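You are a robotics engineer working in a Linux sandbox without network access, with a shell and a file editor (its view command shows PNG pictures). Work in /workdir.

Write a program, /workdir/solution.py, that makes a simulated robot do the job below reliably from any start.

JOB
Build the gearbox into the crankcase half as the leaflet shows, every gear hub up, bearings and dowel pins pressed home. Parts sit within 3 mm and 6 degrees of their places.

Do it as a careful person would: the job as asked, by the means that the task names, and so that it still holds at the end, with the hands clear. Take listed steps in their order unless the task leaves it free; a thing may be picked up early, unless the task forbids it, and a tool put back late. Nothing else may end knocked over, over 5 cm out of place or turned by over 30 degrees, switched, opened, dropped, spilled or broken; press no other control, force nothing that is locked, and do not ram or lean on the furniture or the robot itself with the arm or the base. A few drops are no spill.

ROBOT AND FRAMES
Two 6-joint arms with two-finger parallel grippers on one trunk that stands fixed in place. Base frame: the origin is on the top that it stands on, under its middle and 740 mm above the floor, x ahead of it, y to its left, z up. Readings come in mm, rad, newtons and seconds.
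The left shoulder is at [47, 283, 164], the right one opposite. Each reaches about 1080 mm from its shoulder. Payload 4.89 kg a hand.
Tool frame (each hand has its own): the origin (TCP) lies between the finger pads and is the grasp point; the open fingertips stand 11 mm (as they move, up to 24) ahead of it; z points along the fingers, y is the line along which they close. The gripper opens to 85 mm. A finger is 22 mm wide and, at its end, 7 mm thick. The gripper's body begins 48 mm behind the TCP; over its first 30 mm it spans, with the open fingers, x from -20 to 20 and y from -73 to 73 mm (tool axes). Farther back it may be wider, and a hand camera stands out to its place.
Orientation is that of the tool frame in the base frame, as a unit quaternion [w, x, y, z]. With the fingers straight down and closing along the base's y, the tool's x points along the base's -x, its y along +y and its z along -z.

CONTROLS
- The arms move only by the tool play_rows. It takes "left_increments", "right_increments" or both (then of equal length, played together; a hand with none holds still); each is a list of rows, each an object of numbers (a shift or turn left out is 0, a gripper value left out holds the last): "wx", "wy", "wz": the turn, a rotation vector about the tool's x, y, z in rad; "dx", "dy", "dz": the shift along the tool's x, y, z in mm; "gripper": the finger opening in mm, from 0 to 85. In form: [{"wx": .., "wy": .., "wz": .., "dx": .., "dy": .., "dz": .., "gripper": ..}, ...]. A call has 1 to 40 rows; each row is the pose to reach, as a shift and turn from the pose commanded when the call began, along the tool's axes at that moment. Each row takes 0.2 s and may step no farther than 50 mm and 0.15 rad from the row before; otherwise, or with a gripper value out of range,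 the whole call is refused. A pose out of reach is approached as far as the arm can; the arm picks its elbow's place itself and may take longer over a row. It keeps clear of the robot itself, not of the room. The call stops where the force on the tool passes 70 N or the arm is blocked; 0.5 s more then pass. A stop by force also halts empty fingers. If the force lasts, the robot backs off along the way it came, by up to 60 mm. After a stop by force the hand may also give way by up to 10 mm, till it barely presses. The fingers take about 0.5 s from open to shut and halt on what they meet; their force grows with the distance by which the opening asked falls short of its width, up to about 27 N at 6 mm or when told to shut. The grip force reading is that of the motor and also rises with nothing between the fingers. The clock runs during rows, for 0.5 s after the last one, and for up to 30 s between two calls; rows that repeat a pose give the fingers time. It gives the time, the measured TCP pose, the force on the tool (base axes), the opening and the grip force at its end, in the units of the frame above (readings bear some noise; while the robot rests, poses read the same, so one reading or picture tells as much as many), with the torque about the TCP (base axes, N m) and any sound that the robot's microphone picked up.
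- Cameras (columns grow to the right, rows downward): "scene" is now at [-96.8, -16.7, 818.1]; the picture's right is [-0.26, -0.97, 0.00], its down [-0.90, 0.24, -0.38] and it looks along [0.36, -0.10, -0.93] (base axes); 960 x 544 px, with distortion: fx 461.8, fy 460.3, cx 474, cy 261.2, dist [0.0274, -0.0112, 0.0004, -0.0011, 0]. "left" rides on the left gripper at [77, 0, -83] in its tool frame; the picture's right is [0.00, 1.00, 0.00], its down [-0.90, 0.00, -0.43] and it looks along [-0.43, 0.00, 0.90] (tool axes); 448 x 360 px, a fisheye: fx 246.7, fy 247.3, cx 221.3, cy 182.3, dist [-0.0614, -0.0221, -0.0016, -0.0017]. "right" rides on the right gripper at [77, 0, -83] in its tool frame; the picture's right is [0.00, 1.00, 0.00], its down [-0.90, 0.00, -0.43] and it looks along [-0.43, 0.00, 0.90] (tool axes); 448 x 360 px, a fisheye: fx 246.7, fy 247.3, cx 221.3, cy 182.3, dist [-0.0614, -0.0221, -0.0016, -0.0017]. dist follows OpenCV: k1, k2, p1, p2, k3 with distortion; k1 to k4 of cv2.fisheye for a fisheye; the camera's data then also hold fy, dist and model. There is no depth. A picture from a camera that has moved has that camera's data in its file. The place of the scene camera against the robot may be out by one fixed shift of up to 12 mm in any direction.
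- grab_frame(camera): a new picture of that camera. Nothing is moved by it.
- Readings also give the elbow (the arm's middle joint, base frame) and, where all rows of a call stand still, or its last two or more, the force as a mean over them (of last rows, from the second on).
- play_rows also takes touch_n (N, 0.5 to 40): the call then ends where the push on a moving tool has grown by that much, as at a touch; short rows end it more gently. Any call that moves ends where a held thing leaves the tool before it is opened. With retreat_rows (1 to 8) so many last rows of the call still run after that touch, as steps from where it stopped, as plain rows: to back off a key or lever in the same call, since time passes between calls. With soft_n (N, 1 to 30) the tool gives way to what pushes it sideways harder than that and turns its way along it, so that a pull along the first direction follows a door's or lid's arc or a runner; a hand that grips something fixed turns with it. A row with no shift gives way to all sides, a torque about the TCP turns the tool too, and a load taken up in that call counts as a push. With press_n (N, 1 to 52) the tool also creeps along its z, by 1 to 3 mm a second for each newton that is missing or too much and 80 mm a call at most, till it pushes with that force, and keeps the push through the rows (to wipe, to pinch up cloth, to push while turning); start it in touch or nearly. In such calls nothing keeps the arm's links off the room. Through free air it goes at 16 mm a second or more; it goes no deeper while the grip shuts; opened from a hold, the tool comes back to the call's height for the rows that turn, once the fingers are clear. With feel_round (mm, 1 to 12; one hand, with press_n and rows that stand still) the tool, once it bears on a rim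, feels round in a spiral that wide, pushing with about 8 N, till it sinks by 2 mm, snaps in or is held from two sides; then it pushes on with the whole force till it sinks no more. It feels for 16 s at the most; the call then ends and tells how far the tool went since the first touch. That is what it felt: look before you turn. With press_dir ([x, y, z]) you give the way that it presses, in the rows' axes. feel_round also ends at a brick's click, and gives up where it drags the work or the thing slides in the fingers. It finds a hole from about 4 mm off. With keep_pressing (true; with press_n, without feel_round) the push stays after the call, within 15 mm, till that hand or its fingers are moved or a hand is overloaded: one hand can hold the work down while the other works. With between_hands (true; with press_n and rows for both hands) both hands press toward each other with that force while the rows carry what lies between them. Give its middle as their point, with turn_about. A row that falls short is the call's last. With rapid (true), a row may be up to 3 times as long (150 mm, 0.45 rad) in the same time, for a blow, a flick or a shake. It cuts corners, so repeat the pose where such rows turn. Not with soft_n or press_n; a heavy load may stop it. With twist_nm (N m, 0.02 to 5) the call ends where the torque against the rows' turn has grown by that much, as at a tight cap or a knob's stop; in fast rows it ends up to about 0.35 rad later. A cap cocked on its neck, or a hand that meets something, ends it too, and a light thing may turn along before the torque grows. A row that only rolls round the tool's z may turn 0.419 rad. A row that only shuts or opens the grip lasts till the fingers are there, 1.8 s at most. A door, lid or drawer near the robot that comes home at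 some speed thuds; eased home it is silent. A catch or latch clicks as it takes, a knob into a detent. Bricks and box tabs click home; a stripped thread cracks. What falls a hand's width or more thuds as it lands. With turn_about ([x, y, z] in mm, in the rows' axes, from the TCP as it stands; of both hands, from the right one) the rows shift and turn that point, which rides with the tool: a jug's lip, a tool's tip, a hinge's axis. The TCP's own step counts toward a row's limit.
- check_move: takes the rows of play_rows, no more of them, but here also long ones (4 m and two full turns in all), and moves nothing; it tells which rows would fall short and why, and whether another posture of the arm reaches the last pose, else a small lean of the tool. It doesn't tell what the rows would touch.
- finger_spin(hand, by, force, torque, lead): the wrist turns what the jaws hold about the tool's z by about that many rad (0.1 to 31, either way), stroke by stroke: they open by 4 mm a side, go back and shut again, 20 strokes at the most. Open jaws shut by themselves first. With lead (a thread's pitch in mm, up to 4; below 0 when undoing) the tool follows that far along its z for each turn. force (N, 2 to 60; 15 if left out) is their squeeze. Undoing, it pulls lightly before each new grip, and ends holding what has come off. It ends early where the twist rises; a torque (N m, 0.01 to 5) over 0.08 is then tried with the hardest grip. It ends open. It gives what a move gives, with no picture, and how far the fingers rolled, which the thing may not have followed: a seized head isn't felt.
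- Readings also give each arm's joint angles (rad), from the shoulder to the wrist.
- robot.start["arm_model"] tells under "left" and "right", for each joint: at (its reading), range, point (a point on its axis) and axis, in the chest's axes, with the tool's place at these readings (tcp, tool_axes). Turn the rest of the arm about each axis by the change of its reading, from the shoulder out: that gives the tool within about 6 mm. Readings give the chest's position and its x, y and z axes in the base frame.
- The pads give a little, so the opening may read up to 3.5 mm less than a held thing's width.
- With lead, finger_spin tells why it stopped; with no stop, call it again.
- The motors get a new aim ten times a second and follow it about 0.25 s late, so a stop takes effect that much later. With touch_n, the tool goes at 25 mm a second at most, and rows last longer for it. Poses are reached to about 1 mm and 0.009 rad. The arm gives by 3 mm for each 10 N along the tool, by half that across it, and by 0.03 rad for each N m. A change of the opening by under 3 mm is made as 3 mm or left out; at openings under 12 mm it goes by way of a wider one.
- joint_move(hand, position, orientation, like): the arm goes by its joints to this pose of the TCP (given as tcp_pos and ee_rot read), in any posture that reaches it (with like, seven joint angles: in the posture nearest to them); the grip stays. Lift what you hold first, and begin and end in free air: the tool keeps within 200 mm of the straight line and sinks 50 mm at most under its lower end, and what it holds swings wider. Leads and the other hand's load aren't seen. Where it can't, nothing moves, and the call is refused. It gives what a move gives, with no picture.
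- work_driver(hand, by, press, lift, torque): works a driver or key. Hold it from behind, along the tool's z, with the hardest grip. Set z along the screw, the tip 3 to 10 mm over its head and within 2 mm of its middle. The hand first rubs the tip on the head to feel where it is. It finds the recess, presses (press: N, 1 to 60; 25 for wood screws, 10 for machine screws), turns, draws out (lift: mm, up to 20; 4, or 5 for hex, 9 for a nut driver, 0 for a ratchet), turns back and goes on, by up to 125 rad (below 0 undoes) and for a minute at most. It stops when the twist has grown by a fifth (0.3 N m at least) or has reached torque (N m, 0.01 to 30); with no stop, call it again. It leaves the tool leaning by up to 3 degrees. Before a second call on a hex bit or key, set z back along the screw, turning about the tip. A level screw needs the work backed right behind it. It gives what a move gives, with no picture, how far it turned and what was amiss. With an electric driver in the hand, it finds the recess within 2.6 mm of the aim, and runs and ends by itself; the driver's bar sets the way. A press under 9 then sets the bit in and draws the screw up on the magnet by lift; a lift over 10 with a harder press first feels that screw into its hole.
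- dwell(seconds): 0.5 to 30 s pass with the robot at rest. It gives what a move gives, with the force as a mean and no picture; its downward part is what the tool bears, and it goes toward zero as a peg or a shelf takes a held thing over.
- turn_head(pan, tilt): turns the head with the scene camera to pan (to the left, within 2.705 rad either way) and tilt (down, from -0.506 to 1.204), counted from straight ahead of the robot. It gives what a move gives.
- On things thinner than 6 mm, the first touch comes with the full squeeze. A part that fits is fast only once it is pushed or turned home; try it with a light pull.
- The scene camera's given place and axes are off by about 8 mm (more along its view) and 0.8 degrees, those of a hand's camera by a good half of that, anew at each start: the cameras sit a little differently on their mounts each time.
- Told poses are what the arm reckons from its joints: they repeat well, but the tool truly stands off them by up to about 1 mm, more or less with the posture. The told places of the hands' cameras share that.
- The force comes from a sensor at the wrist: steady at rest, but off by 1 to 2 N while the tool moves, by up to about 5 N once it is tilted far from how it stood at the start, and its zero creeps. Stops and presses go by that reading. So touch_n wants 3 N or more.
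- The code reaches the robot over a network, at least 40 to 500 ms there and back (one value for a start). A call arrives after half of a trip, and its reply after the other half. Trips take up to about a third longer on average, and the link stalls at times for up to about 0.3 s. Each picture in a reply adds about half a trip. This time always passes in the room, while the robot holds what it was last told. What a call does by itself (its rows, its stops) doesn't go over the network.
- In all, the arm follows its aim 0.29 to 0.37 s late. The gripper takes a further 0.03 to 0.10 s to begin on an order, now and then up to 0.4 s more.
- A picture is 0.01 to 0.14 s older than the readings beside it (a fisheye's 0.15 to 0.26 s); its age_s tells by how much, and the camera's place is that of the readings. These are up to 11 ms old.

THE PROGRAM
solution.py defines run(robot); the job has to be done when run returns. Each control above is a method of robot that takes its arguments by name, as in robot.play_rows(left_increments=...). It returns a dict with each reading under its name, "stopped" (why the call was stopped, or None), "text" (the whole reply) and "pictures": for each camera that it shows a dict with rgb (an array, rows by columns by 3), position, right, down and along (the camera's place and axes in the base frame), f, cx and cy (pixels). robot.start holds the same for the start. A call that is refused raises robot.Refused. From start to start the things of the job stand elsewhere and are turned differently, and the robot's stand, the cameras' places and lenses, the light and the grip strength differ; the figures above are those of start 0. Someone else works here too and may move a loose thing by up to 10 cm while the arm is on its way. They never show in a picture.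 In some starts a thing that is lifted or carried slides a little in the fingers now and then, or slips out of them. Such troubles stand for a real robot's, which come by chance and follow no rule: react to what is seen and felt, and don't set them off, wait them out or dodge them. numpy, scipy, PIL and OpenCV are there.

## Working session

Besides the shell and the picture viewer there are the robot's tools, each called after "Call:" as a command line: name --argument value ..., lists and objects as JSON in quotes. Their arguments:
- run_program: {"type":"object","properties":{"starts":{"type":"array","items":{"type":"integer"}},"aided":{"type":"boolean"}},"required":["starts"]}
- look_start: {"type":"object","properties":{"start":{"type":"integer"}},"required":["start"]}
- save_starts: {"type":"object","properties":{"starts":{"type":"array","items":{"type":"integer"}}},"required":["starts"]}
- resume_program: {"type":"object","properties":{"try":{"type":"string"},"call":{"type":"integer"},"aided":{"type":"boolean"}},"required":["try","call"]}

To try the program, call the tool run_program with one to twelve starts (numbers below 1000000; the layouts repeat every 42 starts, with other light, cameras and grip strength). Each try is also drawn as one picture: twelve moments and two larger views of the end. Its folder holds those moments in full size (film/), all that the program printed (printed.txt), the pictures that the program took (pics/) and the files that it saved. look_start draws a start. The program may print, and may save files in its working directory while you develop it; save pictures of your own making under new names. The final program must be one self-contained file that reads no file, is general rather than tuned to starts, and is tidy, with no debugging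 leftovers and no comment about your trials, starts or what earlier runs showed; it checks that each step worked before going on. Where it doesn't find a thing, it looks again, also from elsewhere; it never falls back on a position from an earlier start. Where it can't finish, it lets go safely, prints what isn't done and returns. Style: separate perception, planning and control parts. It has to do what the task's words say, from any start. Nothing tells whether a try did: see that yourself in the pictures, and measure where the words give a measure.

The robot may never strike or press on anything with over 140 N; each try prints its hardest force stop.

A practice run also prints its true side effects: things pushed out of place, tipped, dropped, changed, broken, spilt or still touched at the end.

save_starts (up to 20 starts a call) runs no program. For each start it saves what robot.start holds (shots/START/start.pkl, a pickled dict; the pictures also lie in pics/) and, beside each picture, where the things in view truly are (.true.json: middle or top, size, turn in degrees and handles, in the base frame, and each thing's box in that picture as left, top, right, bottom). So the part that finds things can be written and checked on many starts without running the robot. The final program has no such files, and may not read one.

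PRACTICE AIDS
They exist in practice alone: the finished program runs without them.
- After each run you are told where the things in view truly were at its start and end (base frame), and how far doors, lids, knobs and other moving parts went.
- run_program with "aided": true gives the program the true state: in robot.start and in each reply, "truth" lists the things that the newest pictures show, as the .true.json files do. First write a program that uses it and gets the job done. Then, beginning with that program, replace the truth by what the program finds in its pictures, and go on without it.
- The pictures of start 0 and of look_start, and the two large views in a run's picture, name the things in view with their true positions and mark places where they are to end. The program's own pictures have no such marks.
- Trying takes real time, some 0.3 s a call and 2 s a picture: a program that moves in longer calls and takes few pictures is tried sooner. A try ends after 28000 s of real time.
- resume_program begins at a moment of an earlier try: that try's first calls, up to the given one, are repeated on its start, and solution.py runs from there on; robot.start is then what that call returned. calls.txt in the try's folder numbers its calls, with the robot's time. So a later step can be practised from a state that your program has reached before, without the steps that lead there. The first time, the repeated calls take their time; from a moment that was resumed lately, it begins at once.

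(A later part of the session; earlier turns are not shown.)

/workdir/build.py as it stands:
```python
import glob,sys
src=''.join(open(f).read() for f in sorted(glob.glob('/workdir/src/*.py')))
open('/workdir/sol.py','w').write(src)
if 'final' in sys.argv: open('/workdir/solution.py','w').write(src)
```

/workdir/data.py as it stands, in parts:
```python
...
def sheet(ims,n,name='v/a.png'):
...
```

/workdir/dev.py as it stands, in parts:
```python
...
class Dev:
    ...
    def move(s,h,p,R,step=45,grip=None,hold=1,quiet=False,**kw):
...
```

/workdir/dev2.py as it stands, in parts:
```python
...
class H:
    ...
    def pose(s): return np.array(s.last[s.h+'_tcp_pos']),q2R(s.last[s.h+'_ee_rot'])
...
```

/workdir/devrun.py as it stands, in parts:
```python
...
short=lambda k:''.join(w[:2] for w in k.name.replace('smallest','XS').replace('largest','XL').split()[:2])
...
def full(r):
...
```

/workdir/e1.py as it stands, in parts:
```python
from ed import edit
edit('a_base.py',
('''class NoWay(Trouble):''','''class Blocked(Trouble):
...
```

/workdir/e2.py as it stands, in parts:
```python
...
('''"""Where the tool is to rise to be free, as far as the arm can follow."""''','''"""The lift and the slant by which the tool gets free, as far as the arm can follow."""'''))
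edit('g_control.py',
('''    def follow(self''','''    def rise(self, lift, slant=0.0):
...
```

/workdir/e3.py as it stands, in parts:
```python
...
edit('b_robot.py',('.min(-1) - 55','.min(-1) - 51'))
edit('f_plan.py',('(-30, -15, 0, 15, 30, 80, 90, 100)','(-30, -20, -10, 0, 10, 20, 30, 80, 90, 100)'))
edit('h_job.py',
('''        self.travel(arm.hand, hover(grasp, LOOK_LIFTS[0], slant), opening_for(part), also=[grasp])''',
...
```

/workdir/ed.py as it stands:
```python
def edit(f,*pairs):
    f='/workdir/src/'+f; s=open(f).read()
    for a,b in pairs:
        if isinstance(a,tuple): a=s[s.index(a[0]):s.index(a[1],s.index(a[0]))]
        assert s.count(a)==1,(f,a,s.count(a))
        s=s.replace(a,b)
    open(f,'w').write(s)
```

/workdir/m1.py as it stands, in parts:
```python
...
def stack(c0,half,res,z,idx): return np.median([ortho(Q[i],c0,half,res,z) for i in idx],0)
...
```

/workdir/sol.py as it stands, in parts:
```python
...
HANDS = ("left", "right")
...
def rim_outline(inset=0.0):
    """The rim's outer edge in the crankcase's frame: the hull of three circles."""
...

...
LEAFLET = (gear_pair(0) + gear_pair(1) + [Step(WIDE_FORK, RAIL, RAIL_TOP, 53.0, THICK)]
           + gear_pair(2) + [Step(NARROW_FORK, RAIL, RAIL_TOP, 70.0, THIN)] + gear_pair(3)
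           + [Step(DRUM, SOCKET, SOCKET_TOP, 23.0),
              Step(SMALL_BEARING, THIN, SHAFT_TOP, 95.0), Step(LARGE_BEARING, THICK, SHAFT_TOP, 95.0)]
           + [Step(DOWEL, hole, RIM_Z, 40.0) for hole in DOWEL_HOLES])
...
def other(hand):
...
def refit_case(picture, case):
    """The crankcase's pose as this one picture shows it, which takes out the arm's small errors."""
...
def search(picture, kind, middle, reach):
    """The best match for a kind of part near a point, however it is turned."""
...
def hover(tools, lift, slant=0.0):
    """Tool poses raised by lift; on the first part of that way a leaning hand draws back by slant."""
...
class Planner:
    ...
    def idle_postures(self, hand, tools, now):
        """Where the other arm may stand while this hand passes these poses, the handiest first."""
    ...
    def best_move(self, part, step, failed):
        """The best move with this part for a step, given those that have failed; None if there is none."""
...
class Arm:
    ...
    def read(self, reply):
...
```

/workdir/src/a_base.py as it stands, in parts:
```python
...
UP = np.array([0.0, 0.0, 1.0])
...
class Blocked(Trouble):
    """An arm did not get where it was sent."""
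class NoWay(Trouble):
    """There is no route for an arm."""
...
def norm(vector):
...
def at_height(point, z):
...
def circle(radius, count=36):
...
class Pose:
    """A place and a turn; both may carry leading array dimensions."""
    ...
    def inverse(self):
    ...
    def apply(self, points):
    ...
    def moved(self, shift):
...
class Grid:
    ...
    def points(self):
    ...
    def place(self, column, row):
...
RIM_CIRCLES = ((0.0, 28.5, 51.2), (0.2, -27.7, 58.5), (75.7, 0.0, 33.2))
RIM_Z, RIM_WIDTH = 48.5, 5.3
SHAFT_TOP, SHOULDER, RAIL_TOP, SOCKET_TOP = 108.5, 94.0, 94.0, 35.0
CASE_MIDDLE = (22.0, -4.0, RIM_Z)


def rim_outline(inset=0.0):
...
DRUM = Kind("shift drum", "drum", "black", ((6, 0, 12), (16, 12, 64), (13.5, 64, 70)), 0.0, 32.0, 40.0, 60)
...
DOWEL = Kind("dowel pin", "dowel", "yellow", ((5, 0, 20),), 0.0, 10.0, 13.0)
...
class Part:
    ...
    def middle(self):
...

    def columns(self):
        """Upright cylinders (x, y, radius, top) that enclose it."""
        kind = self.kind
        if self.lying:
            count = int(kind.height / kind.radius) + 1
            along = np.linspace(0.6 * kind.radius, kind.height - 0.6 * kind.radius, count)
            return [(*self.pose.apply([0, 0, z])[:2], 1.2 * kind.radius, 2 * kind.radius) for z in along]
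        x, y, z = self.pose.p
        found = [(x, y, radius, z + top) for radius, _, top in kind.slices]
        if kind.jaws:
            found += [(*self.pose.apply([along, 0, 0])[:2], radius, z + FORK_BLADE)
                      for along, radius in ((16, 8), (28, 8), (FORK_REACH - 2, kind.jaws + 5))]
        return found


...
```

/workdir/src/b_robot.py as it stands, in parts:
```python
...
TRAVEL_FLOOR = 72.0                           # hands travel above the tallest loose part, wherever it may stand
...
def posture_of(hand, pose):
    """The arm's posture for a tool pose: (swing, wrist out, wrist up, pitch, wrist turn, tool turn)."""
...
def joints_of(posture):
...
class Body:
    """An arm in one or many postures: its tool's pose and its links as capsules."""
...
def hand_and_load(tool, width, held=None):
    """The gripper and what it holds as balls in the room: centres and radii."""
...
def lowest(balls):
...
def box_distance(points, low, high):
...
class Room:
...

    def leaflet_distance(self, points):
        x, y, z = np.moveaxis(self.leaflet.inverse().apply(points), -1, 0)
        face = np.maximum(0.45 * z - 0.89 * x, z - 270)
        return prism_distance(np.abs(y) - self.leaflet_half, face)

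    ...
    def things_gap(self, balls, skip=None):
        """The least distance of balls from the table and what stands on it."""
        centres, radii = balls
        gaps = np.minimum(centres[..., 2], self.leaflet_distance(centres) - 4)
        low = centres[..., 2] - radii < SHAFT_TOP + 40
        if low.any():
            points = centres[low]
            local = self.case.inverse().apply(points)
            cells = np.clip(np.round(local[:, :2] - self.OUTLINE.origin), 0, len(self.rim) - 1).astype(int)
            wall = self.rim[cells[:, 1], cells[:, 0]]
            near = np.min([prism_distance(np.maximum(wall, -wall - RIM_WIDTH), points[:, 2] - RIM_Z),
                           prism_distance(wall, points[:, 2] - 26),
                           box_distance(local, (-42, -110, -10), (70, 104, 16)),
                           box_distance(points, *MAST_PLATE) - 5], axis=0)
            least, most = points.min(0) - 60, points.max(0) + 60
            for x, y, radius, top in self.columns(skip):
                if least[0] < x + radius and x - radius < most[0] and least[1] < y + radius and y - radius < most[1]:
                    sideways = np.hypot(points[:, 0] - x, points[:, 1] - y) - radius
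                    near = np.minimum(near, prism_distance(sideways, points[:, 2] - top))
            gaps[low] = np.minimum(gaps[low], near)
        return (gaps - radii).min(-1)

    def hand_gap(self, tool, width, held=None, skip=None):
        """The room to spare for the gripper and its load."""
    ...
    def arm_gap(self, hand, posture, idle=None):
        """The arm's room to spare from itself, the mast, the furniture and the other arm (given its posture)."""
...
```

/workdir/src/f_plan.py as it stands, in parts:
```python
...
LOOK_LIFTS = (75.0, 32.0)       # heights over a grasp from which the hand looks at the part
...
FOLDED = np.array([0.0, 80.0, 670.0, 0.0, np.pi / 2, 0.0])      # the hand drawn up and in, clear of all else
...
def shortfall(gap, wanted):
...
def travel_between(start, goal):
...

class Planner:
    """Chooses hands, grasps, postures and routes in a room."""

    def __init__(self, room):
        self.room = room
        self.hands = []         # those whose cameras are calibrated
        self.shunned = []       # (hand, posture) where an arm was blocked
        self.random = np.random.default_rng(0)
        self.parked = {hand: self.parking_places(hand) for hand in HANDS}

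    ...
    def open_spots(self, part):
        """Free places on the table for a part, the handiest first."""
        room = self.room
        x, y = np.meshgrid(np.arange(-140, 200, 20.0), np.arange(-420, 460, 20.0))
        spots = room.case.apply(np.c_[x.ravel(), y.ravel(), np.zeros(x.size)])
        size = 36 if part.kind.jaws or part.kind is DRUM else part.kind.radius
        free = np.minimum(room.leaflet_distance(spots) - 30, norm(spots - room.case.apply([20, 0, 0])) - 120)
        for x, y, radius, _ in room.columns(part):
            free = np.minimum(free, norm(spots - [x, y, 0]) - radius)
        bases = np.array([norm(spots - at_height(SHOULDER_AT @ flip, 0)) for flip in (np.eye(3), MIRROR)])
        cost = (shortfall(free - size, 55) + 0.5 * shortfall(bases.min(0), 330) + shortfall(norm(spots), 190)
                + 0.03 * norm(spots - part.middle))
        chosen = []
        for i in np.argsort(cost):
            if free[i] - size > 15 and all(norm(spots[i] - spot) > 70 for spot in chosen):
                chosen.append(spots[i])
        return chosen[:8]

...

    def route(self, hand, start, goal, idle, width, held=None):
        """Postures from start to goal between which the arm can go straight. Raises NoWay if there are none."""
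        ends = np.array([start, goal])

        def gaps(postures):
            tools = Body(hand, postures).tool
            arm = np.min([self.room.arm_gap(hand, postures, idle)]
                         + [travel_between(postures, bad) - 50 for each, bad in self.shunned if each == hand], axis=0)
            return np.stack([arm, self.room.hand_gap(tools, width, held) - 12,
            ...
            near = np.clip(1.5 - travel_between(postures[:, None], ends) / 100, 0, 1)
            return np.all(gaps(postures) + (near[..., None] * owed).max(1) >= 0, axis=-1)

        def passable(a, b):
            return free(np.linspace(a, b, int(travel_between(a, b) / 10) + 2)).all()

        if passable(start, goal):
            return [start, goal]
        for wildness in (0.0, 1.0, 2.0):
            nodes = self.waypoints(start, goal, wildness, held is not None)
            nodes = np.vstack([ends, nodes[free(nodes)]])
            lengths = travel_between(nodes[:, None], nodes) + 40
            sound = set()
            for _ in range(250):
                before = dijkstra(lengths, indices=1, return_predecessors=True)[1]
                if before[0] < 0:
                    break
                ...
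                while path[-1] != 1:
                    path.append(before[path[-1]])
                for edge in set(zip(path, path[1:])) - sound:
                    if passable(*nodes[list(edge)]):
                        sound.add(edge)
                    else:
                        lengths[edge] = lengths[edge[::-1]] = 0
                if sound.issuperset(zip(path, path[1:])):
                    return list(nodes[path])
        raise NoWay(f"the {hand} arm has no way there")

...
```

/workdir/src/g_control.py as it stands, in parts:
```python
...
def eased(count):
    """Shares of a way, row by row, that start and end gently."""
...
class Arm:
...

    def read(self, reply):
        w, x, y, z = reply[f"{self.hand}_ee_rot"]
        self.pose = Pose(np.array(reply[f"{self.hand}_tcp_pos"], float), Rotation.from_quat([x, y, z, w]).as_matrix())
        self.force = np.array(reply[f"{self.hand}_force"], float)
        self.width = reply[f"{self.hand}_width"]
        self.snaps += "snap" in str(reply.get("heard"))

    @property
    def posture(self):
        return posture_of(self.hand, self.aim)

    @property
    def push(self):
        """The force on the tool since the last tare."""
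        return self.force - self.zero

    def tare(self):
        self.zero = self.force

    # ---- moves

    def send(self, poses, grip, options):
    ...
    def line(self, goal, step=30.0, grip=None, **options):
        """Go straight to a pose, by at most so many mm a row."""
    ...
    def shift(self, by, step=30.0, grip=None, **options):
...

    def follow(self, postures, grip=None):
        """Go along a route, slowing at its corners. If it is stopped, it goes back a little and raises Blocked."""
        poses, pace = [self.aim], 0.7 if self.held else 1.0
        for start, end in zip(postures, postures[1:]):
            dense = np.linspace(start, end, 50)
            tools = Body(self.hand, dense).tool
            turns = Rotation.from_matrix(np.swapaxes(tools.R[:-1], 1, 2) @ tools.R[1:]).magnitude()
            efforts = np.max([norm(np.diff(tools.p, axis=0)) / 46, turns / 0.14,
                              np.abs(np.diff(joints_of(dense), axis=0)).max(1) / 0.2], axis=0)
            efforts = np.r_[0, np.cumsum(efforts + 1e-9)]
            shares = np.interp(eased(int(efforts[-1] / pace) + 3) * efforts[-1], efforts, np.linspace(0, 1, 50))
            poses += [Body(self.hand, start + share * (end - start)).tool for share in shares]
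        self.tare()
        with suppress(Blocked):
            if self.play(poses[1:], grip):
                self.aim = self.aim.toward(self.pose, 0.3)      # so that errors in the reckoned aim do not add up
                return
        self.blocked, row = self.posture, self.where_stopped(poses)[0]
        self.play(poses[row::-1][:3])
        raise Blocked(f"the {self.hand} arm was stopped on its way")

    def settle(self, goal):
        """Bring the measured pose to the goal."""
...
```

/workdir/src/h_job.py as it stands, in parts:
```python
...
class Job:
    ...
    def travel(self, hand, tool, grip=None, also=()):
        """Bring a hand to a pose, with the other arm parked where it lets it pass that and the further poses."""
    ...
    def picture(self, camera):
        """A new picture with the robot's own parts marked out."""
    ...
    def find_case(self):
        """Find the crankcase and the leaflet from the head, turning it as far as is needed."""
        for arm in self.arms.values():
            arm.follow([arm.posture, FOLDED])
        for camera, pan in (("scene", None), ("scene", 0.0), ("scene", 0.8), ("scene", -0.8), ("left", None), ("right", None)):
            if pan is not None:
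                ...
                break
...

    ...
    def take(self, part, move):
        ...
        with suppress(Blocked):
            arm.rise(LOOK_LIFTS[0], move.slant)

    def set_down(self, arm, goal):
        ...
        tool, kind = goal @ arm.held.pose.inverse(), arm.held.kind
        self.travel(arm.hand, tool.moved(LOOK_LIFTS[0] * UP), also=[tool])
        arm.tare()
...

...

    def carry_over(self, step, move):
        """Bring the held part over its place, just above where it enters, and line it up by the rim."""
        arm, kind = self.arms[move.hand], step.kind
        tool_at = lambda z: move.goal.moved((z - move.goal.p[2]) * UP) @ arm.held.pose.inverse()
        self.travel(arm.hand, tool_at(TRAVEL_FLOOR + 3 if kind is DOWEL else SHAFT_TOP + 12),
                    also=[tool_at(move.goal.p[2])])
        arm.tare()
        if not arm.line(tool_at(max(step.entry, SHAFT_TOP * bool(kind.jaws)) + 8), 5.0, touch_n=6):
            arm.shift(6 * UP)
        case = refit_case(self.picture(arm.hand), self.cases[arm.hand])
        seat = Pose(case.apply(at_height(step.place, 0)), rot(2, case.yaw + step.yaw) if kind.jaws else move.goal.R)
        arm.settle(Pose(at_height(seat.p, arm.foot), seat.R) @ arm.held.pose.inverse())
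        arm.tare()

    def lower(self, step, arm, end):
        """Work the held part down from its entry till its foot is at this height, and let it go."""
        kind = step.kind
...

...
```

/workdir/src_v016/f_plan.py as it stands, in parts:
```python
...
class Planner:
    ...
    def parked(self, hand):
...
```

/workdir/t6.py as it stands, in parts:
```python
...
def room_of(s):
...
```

```bash
cd /workdir; grep -h "DROP" runs/029_*/log.txt | sort -k3 -n | cut -c6-110; grep -h "TROUBLE\|!!STOP\|!!SHORT" runs/029_*/log.txt | cut -c1-200
```

```text
nash 0.15 [279.6 259.8 164. ] -> [299.8 280.5   4. ] 167 ASKEW
smsi 0.16 [ -42.5 -338.2  119.6] -> [ -48.2 -347.5    9. ] 0 flat
XLbl 0.17 [109.5 179.7 121.6] -> [113.9 189.9   9. ] 0 flat
XLbl 0.20 [103.3 212.1 123.8] -> [105.6 233.    9. ] 0 flat
dopi 0.20 [188.4 215.7 109.8] -> [ 93.9 176.5   5. ] 90 flat
lasi 0.22 [  12.1 -135.1  126.8] -> [  12.2 -147.     9. ] 0 flat
XLsi 0.23 [  68.5 -235.8  133.2] -> [  68.5 -251.3    9. ] 0 flat
XSbl 0.23 [122.6  29.3 127.9] -> [130.2  30.    9. ] 0 flat
XSsi 0.26 [-150.7  -75.8  145.2] -> [-177.1  -77.5    9. ] 0 flat
nash 0.27 [ 72.5 268.6 140.2] -> [ 86.9 280.9   8. ] 0 flat
dopi 0.28 [ -81.1 -121.7  113.2] -> [  98.5 -183.3    5. ] 90 flat
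dopi 0.28 [154.2 277.7 123.6] -> [164.2 239.    5. ] 90 flat
XLsi 0.30 [ 165.7 -285.5  143.4] -> [ 174.9 -308.5    9. ] 0 flat
dopi 0.32 [122.3  91.5 129. ] -> [108.9 139.9   5. ] 90 flat
dopi 0.35 [ -1.5 182.3 132. ] -> [  0.5 166.7   5. ] 90 flat
labl 0.35 [-133.8   29.7  157.7] -> [-147.5   28.7    9. ] 0 flat
smba 0.35 [-22.2 198.7 139.6] -> [-15.2 216.5   5. ] 0 flat
smba 0.36 [-86.5 124.6 137.8] -> [-128.8  158.     5. ] 180 flat
dopi 0.37 [ 42.4 268.2 131.4] -> [ 93.9 176.5   5. ] 90 flat
XLbl 0.38 [ 94.4 149.9 166.1] -> [103.5 180.7   9. ] 0 flat
XSsi 0.38 [   8.7 -171.1  152.1] -> [   4.8 -196.5   17. ] 21 ASKEW
XLsi 0.39 [ 205.6 -207.1  161.1] -> [ 186.8 -204.5    9. ] 0 flat
smba 0.39 [ 25.  174.5 157.7] -> [ 24.6 192.    5. ] 0 flat
smbl 0.39 [-14.6 108.9 163.6] -> [-18.2 266.5   9. ] 0 flat
nash 0.40 [154.3 -93.5 140.8] -> [ 132.2 -125.     8. ] 0 flat
labl 0.43 [ 66.8  72.4 176.1] -> [195.6  44.    9. ] 0 flat
smbl 0.43 [ 96.9  61.1 176.1] -> [87.9 60.9  9. ] 0 flat
lasi 0.44 [-64.3 -68.4 171.5] -> [-107.2  -82.5    9. ] 180 ASKEW
XSbl 0.46 [ 91.6 215.9 168.6] -> [ 68.6 222.   13. ] 90 ASKEW
XSsi 0.46 [  31.3 -163.6  166.5] -> [  30.2 -189.    19. ] 0 ASKEW
shdr 0.46 [162.9 220.5 157.6] -> [160.8 244.5  35. ] 0 flat
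shdr 0.47 [160.  189.8 157.1] -> [124.6 190.   16. ] 90 flat
XSbl 0.48 [-68.2  44.  171.4] -> [-63.1  52.9   9. ] 0 flat
XSbl 0.49 [ 88.1 186.2 172.3] -> [ 87.8 193.5  19. ] 0 ASKEW
laba 0.49 [-33.4 -92.3 168. ] -> [-129.4 -142.     6. ] 180 flat
dopi 0.53 [118.2 194.8 146.8] -> [143.8 -16.5   5. ] 90 flat
XSbl 0.54 [ 48.2 -50.7 173.9] -> [  9.5 -58.3  35. ] 90 ASKEW
smsi 0.55 [   0.6 -187.4  182. ] -> [   3.9 -195.1    9. ] 0 flat
smba 0.56 [-45.1  84.7 172.4] -> [-173.5   86.7    5. ] 0 flat
smbl 0.56 [113.7 106.8 180.7] -> [102.2  79.    9. ] 0 flat
nash 0.57 [121.3 -85.9 178.6] -> [ 124.5 -100.3    8. ] 0 flat
XSsi 0.58 [-61.2 -56.2 180.4] -> [-281.1 -115.1    9. ] 180 ASKEW
shdr 0.58 [115.5  70.1 164.1] -> [124.9  89.5  35. ] 0 flat
wish 0.58 [ 99.8 -23.4 140.1] -> [179.9  -6.5   8. ] 0 flat
labl 0.60 [-66.1  50.  180. ] -> [-97.2  63.5   9. ] 180 ASKEW
smsi 0.61 [ -34.7 -138.2  180.1] -> [ -33.8 -146.    15. ] 15 ASKEW
XLsi 0.62 [  79.3 -149.4  177.9] -> [  83.9 -163.1   20. ] 17 ASKEW
XSsi 0.63 [-47.  -47.4 181.9] -> [-216.4  -64.     9. ] 180 ASKEW
smbl 0.63 [ 12.9  93.8 176.8] -> [ 13.6 449.    9. ] 0 flat
XLbl 0.64 [ -5.4 105.1 177.3] -> [-56.1 254.5   9. ] 0 flat
XLsi 0.65 [  76.4 -164.2  177.6] -> [  78.2 -180.    11. ] 4 ASKEW
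lasi 0.66 [ 49.6 -70.3 176.7] -> [ 100.9 -256.5    9. ] 180 ASKEW
smba 0.66 [ 56.  120.7 172. ] -> [ 58.9 127.5   5. ] 0 flat
smbl 0.66 [ 98.1 106.6 176.3] -> [111.9 123.5   9. ] 0 flat
nash 0.68 [  9.6  60.  172.7] -> [-68.1 168.5   8. ] 0 flat
wish 0.68 [ 90.7 -13.  173.1] -> [186.2 -76.    4. ] 167 ASKEW
lasi 0.70 [-11.7 -94.5 174.2] -> [-1270.1 -1639.1  -706. ] 90 ASKEW
laba 0.71 [  18.1 -133.5  164.8] -> [  17.2 -161.    28. ] 19 ASKEW
shdr 0.72 [ 54.4  90.9 167.7] -> [ 47.2 181.   16. ] 90 flat
XSbl 0.73 [ 23.2  73.  161.1] -> [ 94.9 466.5   9. ] 0 flat
XSsi 0.73 [ 95.8 -96.7 172.8] -> [ 108.5 -110.3   17. ] 23 ASKEW
dopi 0.76 [ 28.7 -28.7 153.7] -> [13.8 45.5 27. ] 90 ASKEW
smba 0.76 [100.   98.6 165.8] -> [116.9 106.9   5. ] 0 flat
shdr 0.81 [ 84.1   2.9 175.4] -> [ 57.9 -23.1  45. ] 107 ASKEW
dopi 0.86 [ 23.  125.  110.3] -> [-66.4 192.    5. ] 90 flat
lasi 0.86 [ 11.8 -53.6 162.1] -> [ 13.6 -60.   52. ] 38 ASKEW
lasi 0.89 [-35.1 -85.8 169.3] -> [ -50.5 -356.3    9. ] 180 ASKEW
laba 0.90 [-25.6 -38.8 154.2] -> [-68.5 -54.3  20. ] 90 ASKEW
XLsi 0.92 [ 25.4 -42.1 154.5] -> [ 120.6 -128.    12. ] 5 ASKEW
labl 0.92 [  6.1  13.4 159.2] -> [19.9  4.9 34. ] 156 ASKEW
shdr 0.92 [ 93.4  19.4 174.6] -> [202.5  -3.3  16. ] 90 flat
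smsi 0.92 [  3.8 -47.2 158.3] -> [-17.4 -47.   60. ] 76 ASKEW
smsi 0.92 [  7.8 -49.2 159.2] -> [ 12.9 -85.5  57. ] 0 ASKEW
dopi 0.94 [-12.4  98.5 130.5] -> [108.9 139.9   5. ] 90 flat
smbl 0.95 [ -4.7   1.2 161.9] -> [-1166.5    21.7  -722. ] 90 ASKEW
dopi 0.96 [  6.9 -97.4 101.4] -> [ 31.2 -44.   27. ] 90 ASKEW
labl 0.97 [ 10.8  39.5 159.5] -> [21.2 37.  41. ] 125 ASKEW
wish 0.97 [ 49.1  -2.7 151.6] -> [ 107.5 -125.3   14. ] 90 ASKEW
wish 0.97 [ 51.5 -13.7 153.1] -> [  8.8 -45.5  33. ] 13 ASKEW
wish 0.97 [157.7  87.5 151.3] -> [153.6  93.    8. ] 0 flat
XLbl 0.98 [ 13.8  40.1 158.8] -> [19.2 54.  53. ] 22 ASKEW
labl 0.98 [  5.5  54.4 168.2] -> [ 9.9 75.5 57. ] 0 ASKEW
wish 0.98 [ 51.6  -5.3 153.7] -> [  70.9 -112.1   13. ] 21 ASKEW
TROUBLE the fingers met something beside the largest black gear
      [263] r n24 [-65.6, 193.7, 271.0] F [0.3, 0.2, 0.0] w 50.4 t 540.4  !!SHORT row 17 (row 17: the arm would meet the other arm; short by 23.0 mm and 0.0 rad) 
      [265] r n18 [-114.8, 225.9, 328.8] F [-0.8, -0.4, 0.4] w 50.4 t 545.4  !!SHORT row 7 (row 7: the arm would meet the other arm; short by 10.0 mm and 0.035 rad) 
      [267] r n23 [-1.4, 213.1, 265.7] F [0.5, 0.5, -0.8] w 50.4 t 553.8  !!SHORT row 12 (row 12: the arm would meet the other arm; short by 8.0 mm and 0.017 rad) 
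TROUBLE the large ball bearing is not where it was
TROUBLE the fingers met something beside the narrow shift fork
      [271] l n2 [216.1, 366.1, 103.4] F [1.7, 2.2, 1.5] w 28.0 t 583.6  !!SHORT row 1 (row 1: the arm would meet the robot's body; short by 9.0 mm and 0.087 rad) 
TROUBLE the left arm has no way there
      [258] r n24 [-52.4, 194.9, 305.6] F [0.4, -0.1, 0.2] w 50.4 t 526.1  !!SHORT row 17 (row 17: the arm would meet the other arm; short by 15.0 mm and 0.07 rad) 
      [260] r n20 [-52.8, 194.3, 303.3] F [1.0, 0.0, 0.6] w 50.4 t 531.6  !!SHORT row 15 (row 15: the arm would meet the other arm; short by 42.0 mm and 0.0 rad) 
      [262] r n22 [-167.4, 269.0, 317.7] F [0.9, -0.2, 0.9] w 50.4 t 538.4  !!SHORT row 13 (row 13: the arm would meet the other arm; short by 26.0 mm and 0.035 rad) 
TROUBLE the large ball bearing is not where it was
      [116] l n2 [104.7, -3.4, 34.1] F [-0.3, 0.1, 0.2] w 29.6 t 239.9 !!STOP stopped in row 1 (left hand): the force on the tool passed its limit at 70 N (the readings are from after the  
TROUBLE the small silver gear is not where it was
      [36] r n6 [329.1, 531.1, 123.5] F [0.4, 0.5, 1.1] w 85.2 t 96.3  !!SHORT row 5 (row 5: the arm would meet the robot's body; short by 29.0 mm and 0.035 rad) 
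      [259] l n6 [379.4, -103.2, 92.4] F [0.2, -0.3, 0.0] w 0.0 t 563.3 !!STOP stopped in row 6 (left hand): the held thing left the tool; the commanded pose is now the measured one 
TROUBLE the large ball bearing has slipped out
```

```bash
cd /workdir; for r in 020_start21 020_start4; do echo == $r; grep -v "^      \[\|^dumped\|found\|proud\|lowered\|inhand\|stock\|survey\|look_at" runs/$r/log.txt | grep -B1 -A2 "slipped" | cut -c1-200; done; grep -h "^   case" runs/020_start21/log.txt runs/020_start4/log.txt; grep -A12 "^ *\[259\]" runs/029_start31/log.txt | cut -c1-160 | head -5
```

```text
== 020_start21
largest black gear: left fit cost 0.0 at [322.  302.7   8.5] drop 0.0 tilt 0 cpu 1 t 552.0
the largest black gear has slipped out; trying again
largest black gear: left fit cost 0.0 at [337.1 307.3   8.5] drop 0.0 tilt 0 cpu 2 t 578.1
smallest silver gear: left fit cost 0.0 at [ 406.6 -200.9    8.5] drop 0.0 tilt 0 cpu 1 t 616.2
--
large ball bearing: left SHIFT cost 23.9 at [300.9  39.4   6. ] drop 0.0 tilt 40 cpu 4 t 762.7
the large ball bearing has slipped out; trying again
large ball bearing: left fit cost 0.0 at [302.8 -60.5   6. ] drop 0.0 tilt 0 cpu 3 t 795.9
dowel pin: right fit cost 2.9 at [361.7  83.5   5. ] drop 0.0 tilt 45 cpu 7 t 850.0
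== 020_start4
wide shift fork: left SHIFT cost 28.1 at [222.2 115.5   8. ] drop 0.0 tilt 30 cpu 3 t 295.0
the wide shift fork has slipped out; trying again
wide shift fork: left fit cost 0.0 at [184.9  46.9   8. ] drop 0.0 tilt 0 cpu 5 t 340.0
large black gear: right fit cost 0.0 at [154.9 304.3   8.5] drop 0.0 tilt 0 cpu 0 t 395.4
--
narrow shift fork: left fit cost 0.0 at [377.8 374.6   8. ] drop 0.0 tilt 0 cpu 1 t 489.3
the narrow shift fork has slipped out; trying again
narrow shift fork: left fit cost 0.0 at [382.9 369.4   8. ] drop 0.0 tilt 0 cpu 3 t 514.8
largest black gear: left SHIFT cost 12.0 at [211.5 610.6   8.5] drop 0.0 tilt 10 cpu 2 t 575.8
largest black gear: left fit cost 0.0 at [299.8 647.6   8.5] drop 0.0 tilt 0 cpu 0 t 606.0
the largest black gear has slipped out; trying again
Stopped: the largest black gear is out of reach.
Not done: largest black gear, smallest silver gear, shift drum, small ball bearing, large ball bearing, dowel pin, dowel pin
   case [212.4 121.6   0. ] 0 leaflet [455. 115.   0.] 220.0
   case [313.8 197.6   0. ] 0 leaflet [558.3 188.7   0. ] 220.0
      [259] l n5 [223.8, -259.9, 56.8] F [0.4, 0.1, 0.4] w 50.0 t 566.0  
      [260] pic left #82
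      [261] l n1 [223.7, -259.8, 56.8] F [0.4, -0.2, 0.3] w 50.0 t 568.3  
      [262] l n1 [223.1, -260.6, 57.6] F [0.7, 0.0, 0.2] w 50.0 t 569.5  
   found 0.81 [-1.5 -0.8  0. ] False grasp z 25.2 n 13
```

```bash
cd /workdir; sed -n 1,95p src/b_robot.py
```

```text
# ======================================================================================
# Models: the robot and the room
# ======================================================================================

SHOULDER_AT = np.array([60.0, 420.0, 164.0])    # the left arm; the right one is its mirror image
MIRROR = np.diag([1.0, -1.0, 1.0])
UPPER_ARM, FOREARM, SIDE_OFFSET, WRIST, HAND_LENGTH = 425.0, 392.0, 134.0, 100.0, 242.0
JOINT_LOW = np.array([-2.917, -1.608, 0.3, -1.102, 0.37, -2.934])      # short of the stops and of stretched postures
JOINT_HIGH = np.array([2.917, 1.905, 2.757, 4.715, 2.77, 2.934])
CAMERA_IN_TOOL = Pose(np.array([77.0, 0.0, -83.0]),
                      np.array([[0, 1, 0], [-0.9026, 0, -0.4305], [-0.4305, 0, 0.9026]]).T)
MAST = (((0, 0, 0), (0, 0, 8), 50), ((-5, 0, 100), (-165, 0, 850), 20), ((-120, 0, 830), (-120, 0, 850), 70))
MAST_PLATE = ((-110, -27, 45), (62, 27, 102))
LEAFLET_HALF, LEAFLET_SLOPE = 210.0, 1.98     # half its width, and how steeply its sheet rises from its foot
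ARM_GAP, MAST_GAP, ROOM_GAP = 25.0, 14.0, 20.0      # what an arm keeps from either arm, the mast and the furniture
TRAVEL_FLOOR = 72.0                           # hands travel above the tallest loose part, wherever it may stand


def other(hand):
    return HANDS[1 - HANDS.index(hand)]


def fingertip(width):
    """How far the fingertips stand ahead of the TCP at this opening."""
    return np.sqrt(57.5 ** 2 - (width / 2 - 5.7) ** 2) - 33


def posture_of(hand, pose):
    """The arm's posture for a tool pose: (swing, wrist out, wrist up, pitch, wrist turn, tool turn)."""
    p, R = (pose.p @ MIRROR, MIRROR @ pose.R @ MIRROR) if hand == "right" else (pose.p, pose.R)
    d = p - HAND_LENGTH * R[..., 2] - SHOULDER_AT
    out = np.sqrt(np.maximum(d[..., 0] ** 2 + d[..., 1] ** 2 - SIDE_OFFSET ** 2, 0.0))
    swing = wrap(-np.arctan2(d[..., 1], d[..., 0]) - np.arctan2(SIDE_OFFSET, out))
    rest = rot(2, swing) @ R @ DOWN
    pitch = np.arctan2(rest[..., 0, 2], rest[..., 2, 2])
    posture = np.stack([swing, out - WRIST * np.cos(pitch), d[..., 2] + WRIST * np.sin(pitch), pitch,
                        np.arccos(np.clip(rest[..., 1, 2], -1, 1)),
                        np.arctan2(rest[..., 1, 0], rest[..., 1, 1])], -1)
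    return np.where((out > 0)[..., None], posture, [0, 0, 0, 0, 0, 0])


def joints_of(posture):
    swing, out, up, pitch, wrist, tool = np.moveaxis(posture, -1, 0)
    bend = (out ** 2 + up ** 2 - UPPER_ARM ** 2 - FOREARM ** 2) / (2 * UPPER_ARM * FOREARM)
    elbow = np.arccos(np.clip(bend, -1, 1))
    lift = np.arctan2(out, up) - np.arctan2(FOREARM * np.sin(elbow), UPPER_ARM + FOREARM * np.cos(elbow))
    return np.stack([swing, lift, elbow, lift + elbow - pitch, wrist, tool], -1)


def reach_gap(posture):
    """Ample where the joints are within their ranges; else below zero, the more so the farther out they are."""
    joints = joints_of(posture)
    spare = np.minimum(joints - JOINT_LOW, JOINT_HIGH - joints).min(-1)
    return np.where(spare > 0, 99.0, 200 * spare - 20)


class Body:
    """An arm in one or many postures: its tool's pose and its links as capsules."""

    def __init__(self, hand, posture):
        swing, lift, elbow, _, wrist, tool = np.moveaxis(joints_of(posture), -1, 0)
        pitch, turn = posture[..., 3], rot(2, -swing)
        flip = MIRROR if hand == "right" else np.eye(3)
        side = turn[..., 1] @ flip
        along = lambda a: (np.sin(a)[..., None] * turn[..., 0] + np.cos(a)[..., None] * UP) @ flip
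        upper, fore, link = along(lift), along(lift + elbow), along(pitch + np.pi / 2)
        R = flip @ turn @ rot(1, pitch) @ rot(0, wrist - np.pi / 2) @ rot(2, tool) @ DOWN @ flip
        base = SHOULDER_AT @ flip + 0 * side
        joint = base + UPPER_ARM * upper - 7 * side
        first = joint + FOREARM * fore
        second = first - 127 * side
        third = second + WRIST * link
        self.tool = Pose(third + HAND_LENGTH * R[..., 2], R)
        at = lambda *point: self.tool.p + R @ np.array(point, float)
        self.links = [
            (base - 160 * UP, base + 20 * UP, 60), (base - 38 * side, base - 158 * side, 60),
            (base - 138 * side, base - 138 * side + 400 * upper, 50), (joint - 20 * side, joint - 140 * side, 55),
            (joint + 10 * fore, joint + 390 * fore, 38), (first + 20 * side, first - 120 * side, 40),
            (second - 10 * link, second + 110 * link, 40), (at(0, 0, -262), at(0, 0, -100), 39),
            (at(45, 0, -105), at(85, 0, -98), 18), (at(-40, 0, -100), at(-40, 0, -105), 22),
            (at(0, -58, -80), at(0, 58, -80), 18), (at(0, -58, -42), at(0, 58, -42), 16),
            (at(0, -48, 0), at(0, 48, 0), 11)]

    def balls(self, first, last=13):
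        """Some of the links as rows of balls: centres and radii."""
        counts = (3, 3, 9, 3, 11, 4, 4, 6, 3, 1, 5, 5, 5)
        centres, radii = [], []
        for (start, end, radius), count in list(zip(self.links, counts))[first:last]:
            centres += [start + share * (end - start) for share in np.linspace(0, 1, count)]
            radii += [radius] * count
        return np.stack(centres, -2), np.array(radii, float)
```

```bash
cd /workdir; cat > t15.py <<'EOF'
import re,glob,numpy as np,collections
R=collections.defaultdict(list)
for f in glob.glob('runs/01[89]_*/log.txt')+glob.glob('runs/02[0-3]_*/log.txt'):
    L=open(f).read().split('\n'); name=None
    pos=lambda l:np.array(eval(re.search(r'\] [lr] n\S+ (\[.*?\])',l).group(1)))
    mv=lambda l:re.search(r'\] [lr] n\S+ \[',l)
    for i,l in enumerate(L):
        m=re.match(r'(\w[\w ]+): (left|right) fit',l)
        if m: name=m.group(1)
        if l.startswith('   inhand'):
            k=i-1
            while 'pic' not in L[k]: k-=1
            if not mv(L[k-1]): continue
            a=pos(L[k-1]); b=pos(L[i-1]) if mv(L[i-1]) else a
            e=i+1
            while e<len(L) and mv(L[e]): e+=1
            if e<len(L) and L[e].startswith('   lowered'):
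                c=pos(L[e-2]); R[name.split()[-1]].append(np.r_[(c-a)[:2],(c-b)[:2],int(L[e].split()[2])])
for k,v in R.items():
    v=np.array(v); n=lambda x:np.percentile(np.hypot(*x.T),[50,90,100]).round(1)
    print(k,len(v),'no picture',n(v[:,:2]),'picture',n(v[:,2:4]),'calls',np.percentile(v[:,4],[50,90,100]))
EOF
python t15.py; grep -n "def refit_case" -A22 src/c_picture.py
```

```text
gear 168 no picture [1.2 2.  3.5] picture [0.9 1.8 3. ] calls [ 5.  8. 14.]
fork 42 no picture [0.8 2.  2.4] picture [1.  2.3 3.6] calls [ 8. 27. 87.]
drum 17 no picture [1.  1.5 1.6] picture [0.4 1.2 1.6] calls [4.  5.8 7. ]
bearing 34 no picture [1.  2.1 2.7] picture [1.2 1.7 2.2] calls [ 8.  11.7 19. ]
pin 26 no picture [1.5 2.1 3.1] picture [0.7 1.6 2.8] calls [ 6. 18. 22.]
194:def refit_case(picture, case):
195-    """The crankcase's pose as this one picture shows it, which takes out the arm's small errors."""
196-    places, pixels = find_bosses(picture, case, 3.0)
197-    if len(places) < 3:
198-        return case
199-    errors = lambda values: np.r_[(picture.project((case @ level_pose(*values)).apply(places)) - pixels).ravel(),
200-                                  values / [6, 6, 0.01, 4]]
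201-    fit = least_squares(errors, np.zeros(4), loss="soft_l1", f_scale=0.4, x_scale=[1, 1, 0.01, 1])
202-    return case @ level_pose(*fit.x)
```

```bash
cd /workdir; cp -r src src_v029; python - <<'EOF'
from ed import edit
edit('b_robot.py',
("""TRAVEL_FLOOR = 72.0                           # hands travel above the tallest loose part, wherever it may stand
""","""TRAVEL_FLOOR = 72.0                           # hands travel above the tallest loose part, wherever it may stand
CARRY_FLOOR = 32.0                            # loads are carried lower, so that they do not fall far if they slip
"""),
("""    def leaflet_distance(self, points):
""","""    def bare_round(self, points, skip=None):
        \"\"\"How far the table is bare round points on it.\"\"\"
        local = self.case.inverse().apply(points) * [1, 1, 0]
        gaps = [norm(points[..., :2] - (x, y)) - radius for x, y, radius, _ in self.columns(skip)]
        gaps += [norm(local[..., :2] - (x, y)) - radius for x, y, radius in RIM_CIRCLES]
        return np.min(gaps + [box_distance(local, *BASE_PLATE), self.leaflet_distance(points * [1, 1, 0])], axis=0)

    def leaflet_distance(self, points):
"""),
("box_distance(local, (-42, -110, -10), (70, 104, 16))","box_distance(local, *BASE_PLATE)"))
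edit('a_base.py',("""CASE_MIDDLE = (22.0, -4.0, RIM_Z)
""","""CASE_MIDDLE = (22.0, -4.0, RIM_Z)
BASE_PLATE = ((-42, -110, -10), (70, 104, 16))
"""))
edit('f_plan.py',
("""class Planner:
""","""def straight(postures):
    \"\"\"The legs of a route that goes straight from posture to posture.\"\"\"
    return [np.linspace(start, end, 40) for start, end in zip(postures, postures[1:])]


class Planner:
"""),
("""        free = np.minimum(room.leaflet_distance(spots) - 30, norm(spots - room.case.apply([20, 0, 0])) - 120)
        for x, y, radius, _ in room.columns(part):
            free = np.minimum(free, norm(spots - [x, y, 0]) - radius)
""","""        free = np.min([room.bare_round(spots, part), room.leaflet_distance(spots) - 30,
                       norm(spots - room.case.apply([20, 0, 0])) - 120], axis=0)
"""),
(("    def route(self, hand","        for wildness in (0.0, 1.0, 2.0):"),'''    def free_space(self, hand, ends, idle, width, held, floor):
        """A test of which postures are free on a way between two ends. Raises NoWay if the goal is not."""
        def gaps(postures):
            tools = Body(hand, postures).tool
            arm = np.min([self.room.arm_gap(hand, postures, idle)]
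                         + [travel_between(postures, bad) - 50 for each, bad in self.shunned if each == hand], axis=0)
            return np.stack([arm, self.room.hand_gap(tools, width, held) - 12,
                             lowest(hand_and_load(tools, width, held)) - floor], -1)

        def free(postures):
            # Close to an end the arm may be as tight as it is there.
            near = np.clip(1.5 - travel_between(postures[:, None], ends) / 100, 0, 1)
            return np.all(gaps(postures) + (near[..., None] * owed).max(1) >= 0, axis=-1)

        owed = np.clip(1.0 - gaps(ends), 0, 200)
        if owed[1, 0] > 13:
            raise NoWay(f"the {hand} arm has no room there")
        return free

    def carrying_route(self, hand, start, goal, idle, held):
        """A route that keeps a load low and over bare table, and lifts it only close to its goal; None if there is none."""
        room, width = self.room, held.kind.grip
        free = self.free_space(hand, np.array([start, goal]), idle, width, held, CARRY_FLOOR - 5)
        height = lambda tools: lowest(hand_and_load(tools, width, held))
        load = lambda tools: (tools.p + tools.R @ held.middle) * [1, 1, 0]
        risk = lambda spots, spread: np.exp(-np.maximum(room.bare_round(spots) - held.span, 0) / spread)
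        first, last = Body(hand, start).tool, Body(hand, goal).tool
        if height(first) > TRAVEL_FLOOR or not any(each.kind is DRUM for each in [held, *room.loose, *room.built]):
            return None

        # Gates: the spots round the goal over which the load rises.
        rise = max(height(last) - CARRY_FLOOR, 0)
        offsets = np.vstack([circle(distance, 18) for distance in range(40, 220, 15)]) if rise > 5 else np.zeros((1, 3))
        high = Pose(last.p + offsets, np.array([last.R] * len(offsets)))
        tops, gates = posture_of(hand, high), posture_of(hand, high.moved(-rise * UP))
        crossing = risk(np.linspace(load(high), load(last), 12), 20).mean(0) * norm(offsets)
        costs = np.where(free(tops) & free(gates), 3 * crossing + rise * risk(load(high), 25), np.inf)

        # Curves from the start to the best gates, bent to either side.
        shares, ways = np.linspace(0, 1, 40), []
        bends = np.array([(a * (1 - shares) + b * shares) * np.sin(np.pi * shares)
                          for a in range(-180, 181, 45) for b in range(-180, 181, 45)])
        for gate in np.argsort(costs)[:min(np.isfinite(costs).sum(), 24)]:
            chord = load(high[gate]) - load(first)
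            curves = load(first) + shares[:, None] * chord + bends[..., None] * np.cross(UP, chord) / (norm(chord) + 20)
            tolls = ((risk(curves[:, 1:], 10) + 0.15) * norm(np.diff(curves, axis=1))).sum(1)
            ways += [(costs[gate] + tolls[i], gate, curves[i]) for i in (*np.argsort(tolls)[:2], len(bends) // 2)]
        for _, gate, curve in sorted(ways, key=lambda way: way[0])[:30]:
            tools = Body(hand, np.linspace(start, gates[gate], 40)).tool
            heights = np.interp(shares, (0, 0.2, 1), (height(first), CARRY_FLOOR, height(last) - rise))
            legs = [posture_of(hand, tools.moved(curve - load(tools) + (heights - height(tools))[:, None] * UP))]
            legs += straight([gates[gate], tops[gate], goal]) * bool(rise > 5)
            if all(np.abs(np.diff(joints_of(leg), axis=0)).max() < 0.3 and free(leg[::2]).all() for leg in legs):
                return legs
        return None

    def route(self, hand, start, goal, idle, width, held=None):
        """The legs of a way from start to goal, each a close row of postures. Raises NoWay if there is none."""
        legs = held and self.carrying_route(hand, start, goal, idle, held)
        if legs:
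            return legs
        ends = np.array([start, goal])
        free = self.free_space(hand, ends, idle, width, held, TRAVEL_FLOOR)
        passable = lambda a, b: free(np.linspace(a, b, int(travel_between(a, b) / 10) + 2)).all()
        if passable(start, goal):
            return straight(ends)
'''),
("return list(nodes[path])","return straight(nodes[path])"))
edit('a_base.py',("""    def columns(self):
        \"\"\"Upright""","""    @property
    def span(self):
        \"\"\"About how far it reaches from its middle.\"\"\"
        return 36.0 if self.kind.jaws or self.kind is DRUM else self.kind.radius

    def columns(self):
        \"\"\"Upright"""))
edit('f_plan.py',("""        size = 36 if part.kind.jaws or part.kind is DRUM else part.kind.radius
""",""),("shortfall(free - size, 55)","shortfall(free - part.span, 55)"),("if free[i] - size > 15","if free[i] - part.span > 15"))
edit('g_control.py',
(("    def follow(self","        self.tare()\n        with suppress(Blocked):"),'''    def follow(self, legs, grip=None):
        """Go along a route, slowing between its legs. If it is stopped, it goes back a little and raises Blocked."""
        poses, pace = [self.aim], 0.7 if self.held else 1.0
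        for leg in legs:
            tools = Body(self.hand, leg).tool
            turns = Rotation.from_matrix(np.swapaxes(tools.R[:-1], 1, 2) @ tools.R[1:]).magnitude()
            efforts = np.max([norm(np.diff(tools.p, axis=0)) / 46, turns / 0.14,
                              np.abs(np.diff(joints_of(leg), axis=0)).max(1) / 0.2], axis=0)
            efforts = np.r_[0, np.cumsum(efforts + 1e-9)]
            rows = eased(int(efforts[-1] / pace) + 3) * efforts[-1]
            tools = Body(self.hand, np.stack([np.interp(rows, efforts, values) for values in leg.T], -1)).tool
            poses += [tools[row] for row in range(len(rows))]
'''))
edit('h_job.py',
("arm.follow([arm.posture, FOLDED])","arm.follow(straight([arm.posture, FOLDED]))"),
("            arm.rise(LOOK_LIFTS[0], move.slant)","            arm.rise(CARRY_FLOOR, move.slant)"),
("tool.moved(LOOK_LIFTS[0] * UP), also=[tool])","tool.moved(CARRY_FLOOR * UP), also=[tool])"),
(("    def carry_over(","    def lower("),'''    def carry_over(self, step, move):
        """Bring the held part over its place. One that goes into a hole is lined up there by a look at the rim."""
        arm, kind = self.arms[move.hand], step.kind
        tool_at = lambda z: move.goal.moved((z - move.goal.p[2]) * UP) @ arm.held.pose.inverse()
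        height = (RIM_Z if kind is DOWEL else SHAFT_TOP) + 12
        self.travel(arm.hand, tool_at(height), also=[tool_at(move.goal.p[2])])
        arm.tare()
        if step.entry < SHAFT_TOP and not arm.line(tool_at(step.entry + 5), 5.0, touch_n=6):
            arm.shift(6 * UP)
        if not kind.bore:
            case = refit_case(self.picture(arm.hand), self.cases[arm.hand])
            seat = Pose(case.apply(at_height(step.place, arm.foot)), move.goal.R)
            arm.settle(seat @ arm.held.pose.inverse())
        arm.tare()

'''))
EOF
python build.py; grep -n "room.case = \|room.case=" src/*.py
```

```text
src/h_job.py:116:            self.room.case = self.cases[hand]
```

```bash
cd /workdir; python - <<'EOF'
from ed import edit
edit('h_job.py',
(("    def carry_over(","    def lower("),'''    def carry_over(self, step, move):
        """Bring the held part over its place. One that goes into a hole is lined up there by a look at the rim."""
        arm, kind, case = self.arms[move.hand], step.kind, self.cases[move.hand]
        tool_at = lambda z: Pose(case.apply(at_height(step.place, z)), move.goal.R) @ arm.held.pose.inverse()
        self.travel(arm.hand, tool_at((RIM_Z if kind is DOWEL else SHAFT_TOP) + 12), also=[tool_at(move.goal.p[2])])
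        arm.tare()
        if step.entry < SHAFT_TOP and not arm.line(tool_at(step.entry + 5), 5.0, touch_n=6):
            arm.shift(6 * UP)
        if not kind.bore:
            case = refit_case(self.picture(arm.hand), case)
            arm.settle(tool_at(arm.foot))
        arm.tare()

'''))
EOF
python build.py; cat > t16.py <<'EOF'
from t6 import *
import cv2
from data import sheet
ims=[]
for s in map(int,sys.argv[1:]):
    r=room_of(s); P=Planner(r); o=[]; P.hands=list(HANDS); im=np.full((560,620,3),255,np.uint8); px=lambda p:(int(310-(p[1]-r.case.p[1])*.65),int(270-(p[0]-r.case.p[0])*.65))
    for x,y,rad,_ in r.columns(): cv2.circle(im,px((x,y)),int(rad*.65),(120,120,120),1)
    cv2.polylines(im,[np.array([px(p) for p in r.case.apply(np.c_[rim_outline(),np.zeros(72)])])],True,(0,0,0))
    for c in ((60,420),(60,-420),(0,0)): cv2.circle(im,px(c),40,(0,0,0),2)
    for n,st in enumerate(LEAFLET):
        ps=[p for p in r.loose if p.kind is st.kind]
        if not ps: r.built.append(st); continue
        for _ in range(2):
            p,m=min(((p,P.best_move(p,st,[])) for p in ps),key=lambda c:c[1].cost if c[1] else 1e9); r.loose.remove(p)
            start=posture_of(m.hand,hover(m.grasp,CARRY_FLOOR,m.slant)); end=m.goal@m.held.pose.inverse()
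            tool=end.moved(((RIM_Z if st.kind is DOWEL else SHAFT_TOP)+12-m.goal.p[2] if m.fits else CARRY_FLOOR)*UP)
            idle=P.idle_postures(m.hand,[tool,end,m.grasp],P.parked[other(m.hand)][1])[0]; t=time.time()
            try: legs=P.carrying_route(m.hand,start,posture_of(m.hand,tool),idle,m.held)
            except NoWay: legs=None; o.append('NOWAY')
            t=time.time()-t
            if legs:
                L=[Body(m.hand,l).tool for l in legs]; L=[l.p+l.R@m.held.middle for l in L]
                for l,c in zip(L,((255,0,0),(0,0,0),(0,0,255))): cv2.polylines(im,[np.array([px(q) for q in l])],False,c,1,cv2.LINE_AA)
                cv2.putText(im,str(n),px(L[0][0]),0,.4,(0,100,0))
                c=(r.bare_round(L[0]*[1,1,0])-m.held.span); o.append(f"{'' if m.fits else 's'}{t:.1f}/{(norm(np.diff(L[0],axis=0))*(c[1:]<0)).sum():.0f}")
            else: o.append(f"[{short(st.kind)}{'' if m.fits else ' s'} NONE {t:.1f}]")
            if m.fits: break
            p.pose=m.goal; r.loose.append(p); ps=[p]
        r.built.append(st)
    print(s,' '.join(o),flush=True); ims.append(im)
if len(ims)<=4: sheet(ims,2)
EOF
time python t16.py 0 1 10 26
```

```text
0 0.4/0 [XLsi NONE 0.8] 0.8/0 0.4/0 0.4/0 0.4/0 s0.0/0 [smsi NONE 0.4] 0.7/0 0.4/0 0.5/0 0.4/63 1.3/0 0.6/0 0.4/0 0.6/0
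1 0.4/0 0.5/0 s0.0/0 [smbl NONE 0.7] 0.5/0 0.4/57 0.4/0 0.9/0 0.4/0 0.4/6 0.8/0 s0.0/0 0.3/0 0.5/0 0.7/0 0.3/0 s0.0/0 0.3/0
10 0.4/0 s0.0/0 0.7/116 0.6/0 [lasi s NONE 0.1] [lasi NONE 1.1] 0.4/0 0.4/0 s0.0/0 [smsi NONE 0.7] 0.4/0 [XLbl NONE 1.0] 0.9/0 0.4/64 [smba NONE 1.5] 0.4/0 [dopi NONE 0.9] s0.0/0 s0.0/0
26 0.5/0 [XLsi NONE 0.6] 0.4/0 [lasi s NONE 0.0] [lasi NONE 0.4] 0.4/111 0.5/26 s0.0/0 [smsi NONE 0.4] 0.4/27 0.7/0 0.4/0 0.4/0 1.3/0 [laba NONE 0.9] 0.5/0 0.5/0
real	3m2.216s
user	3m1.920s
sys	0m1.852s
```

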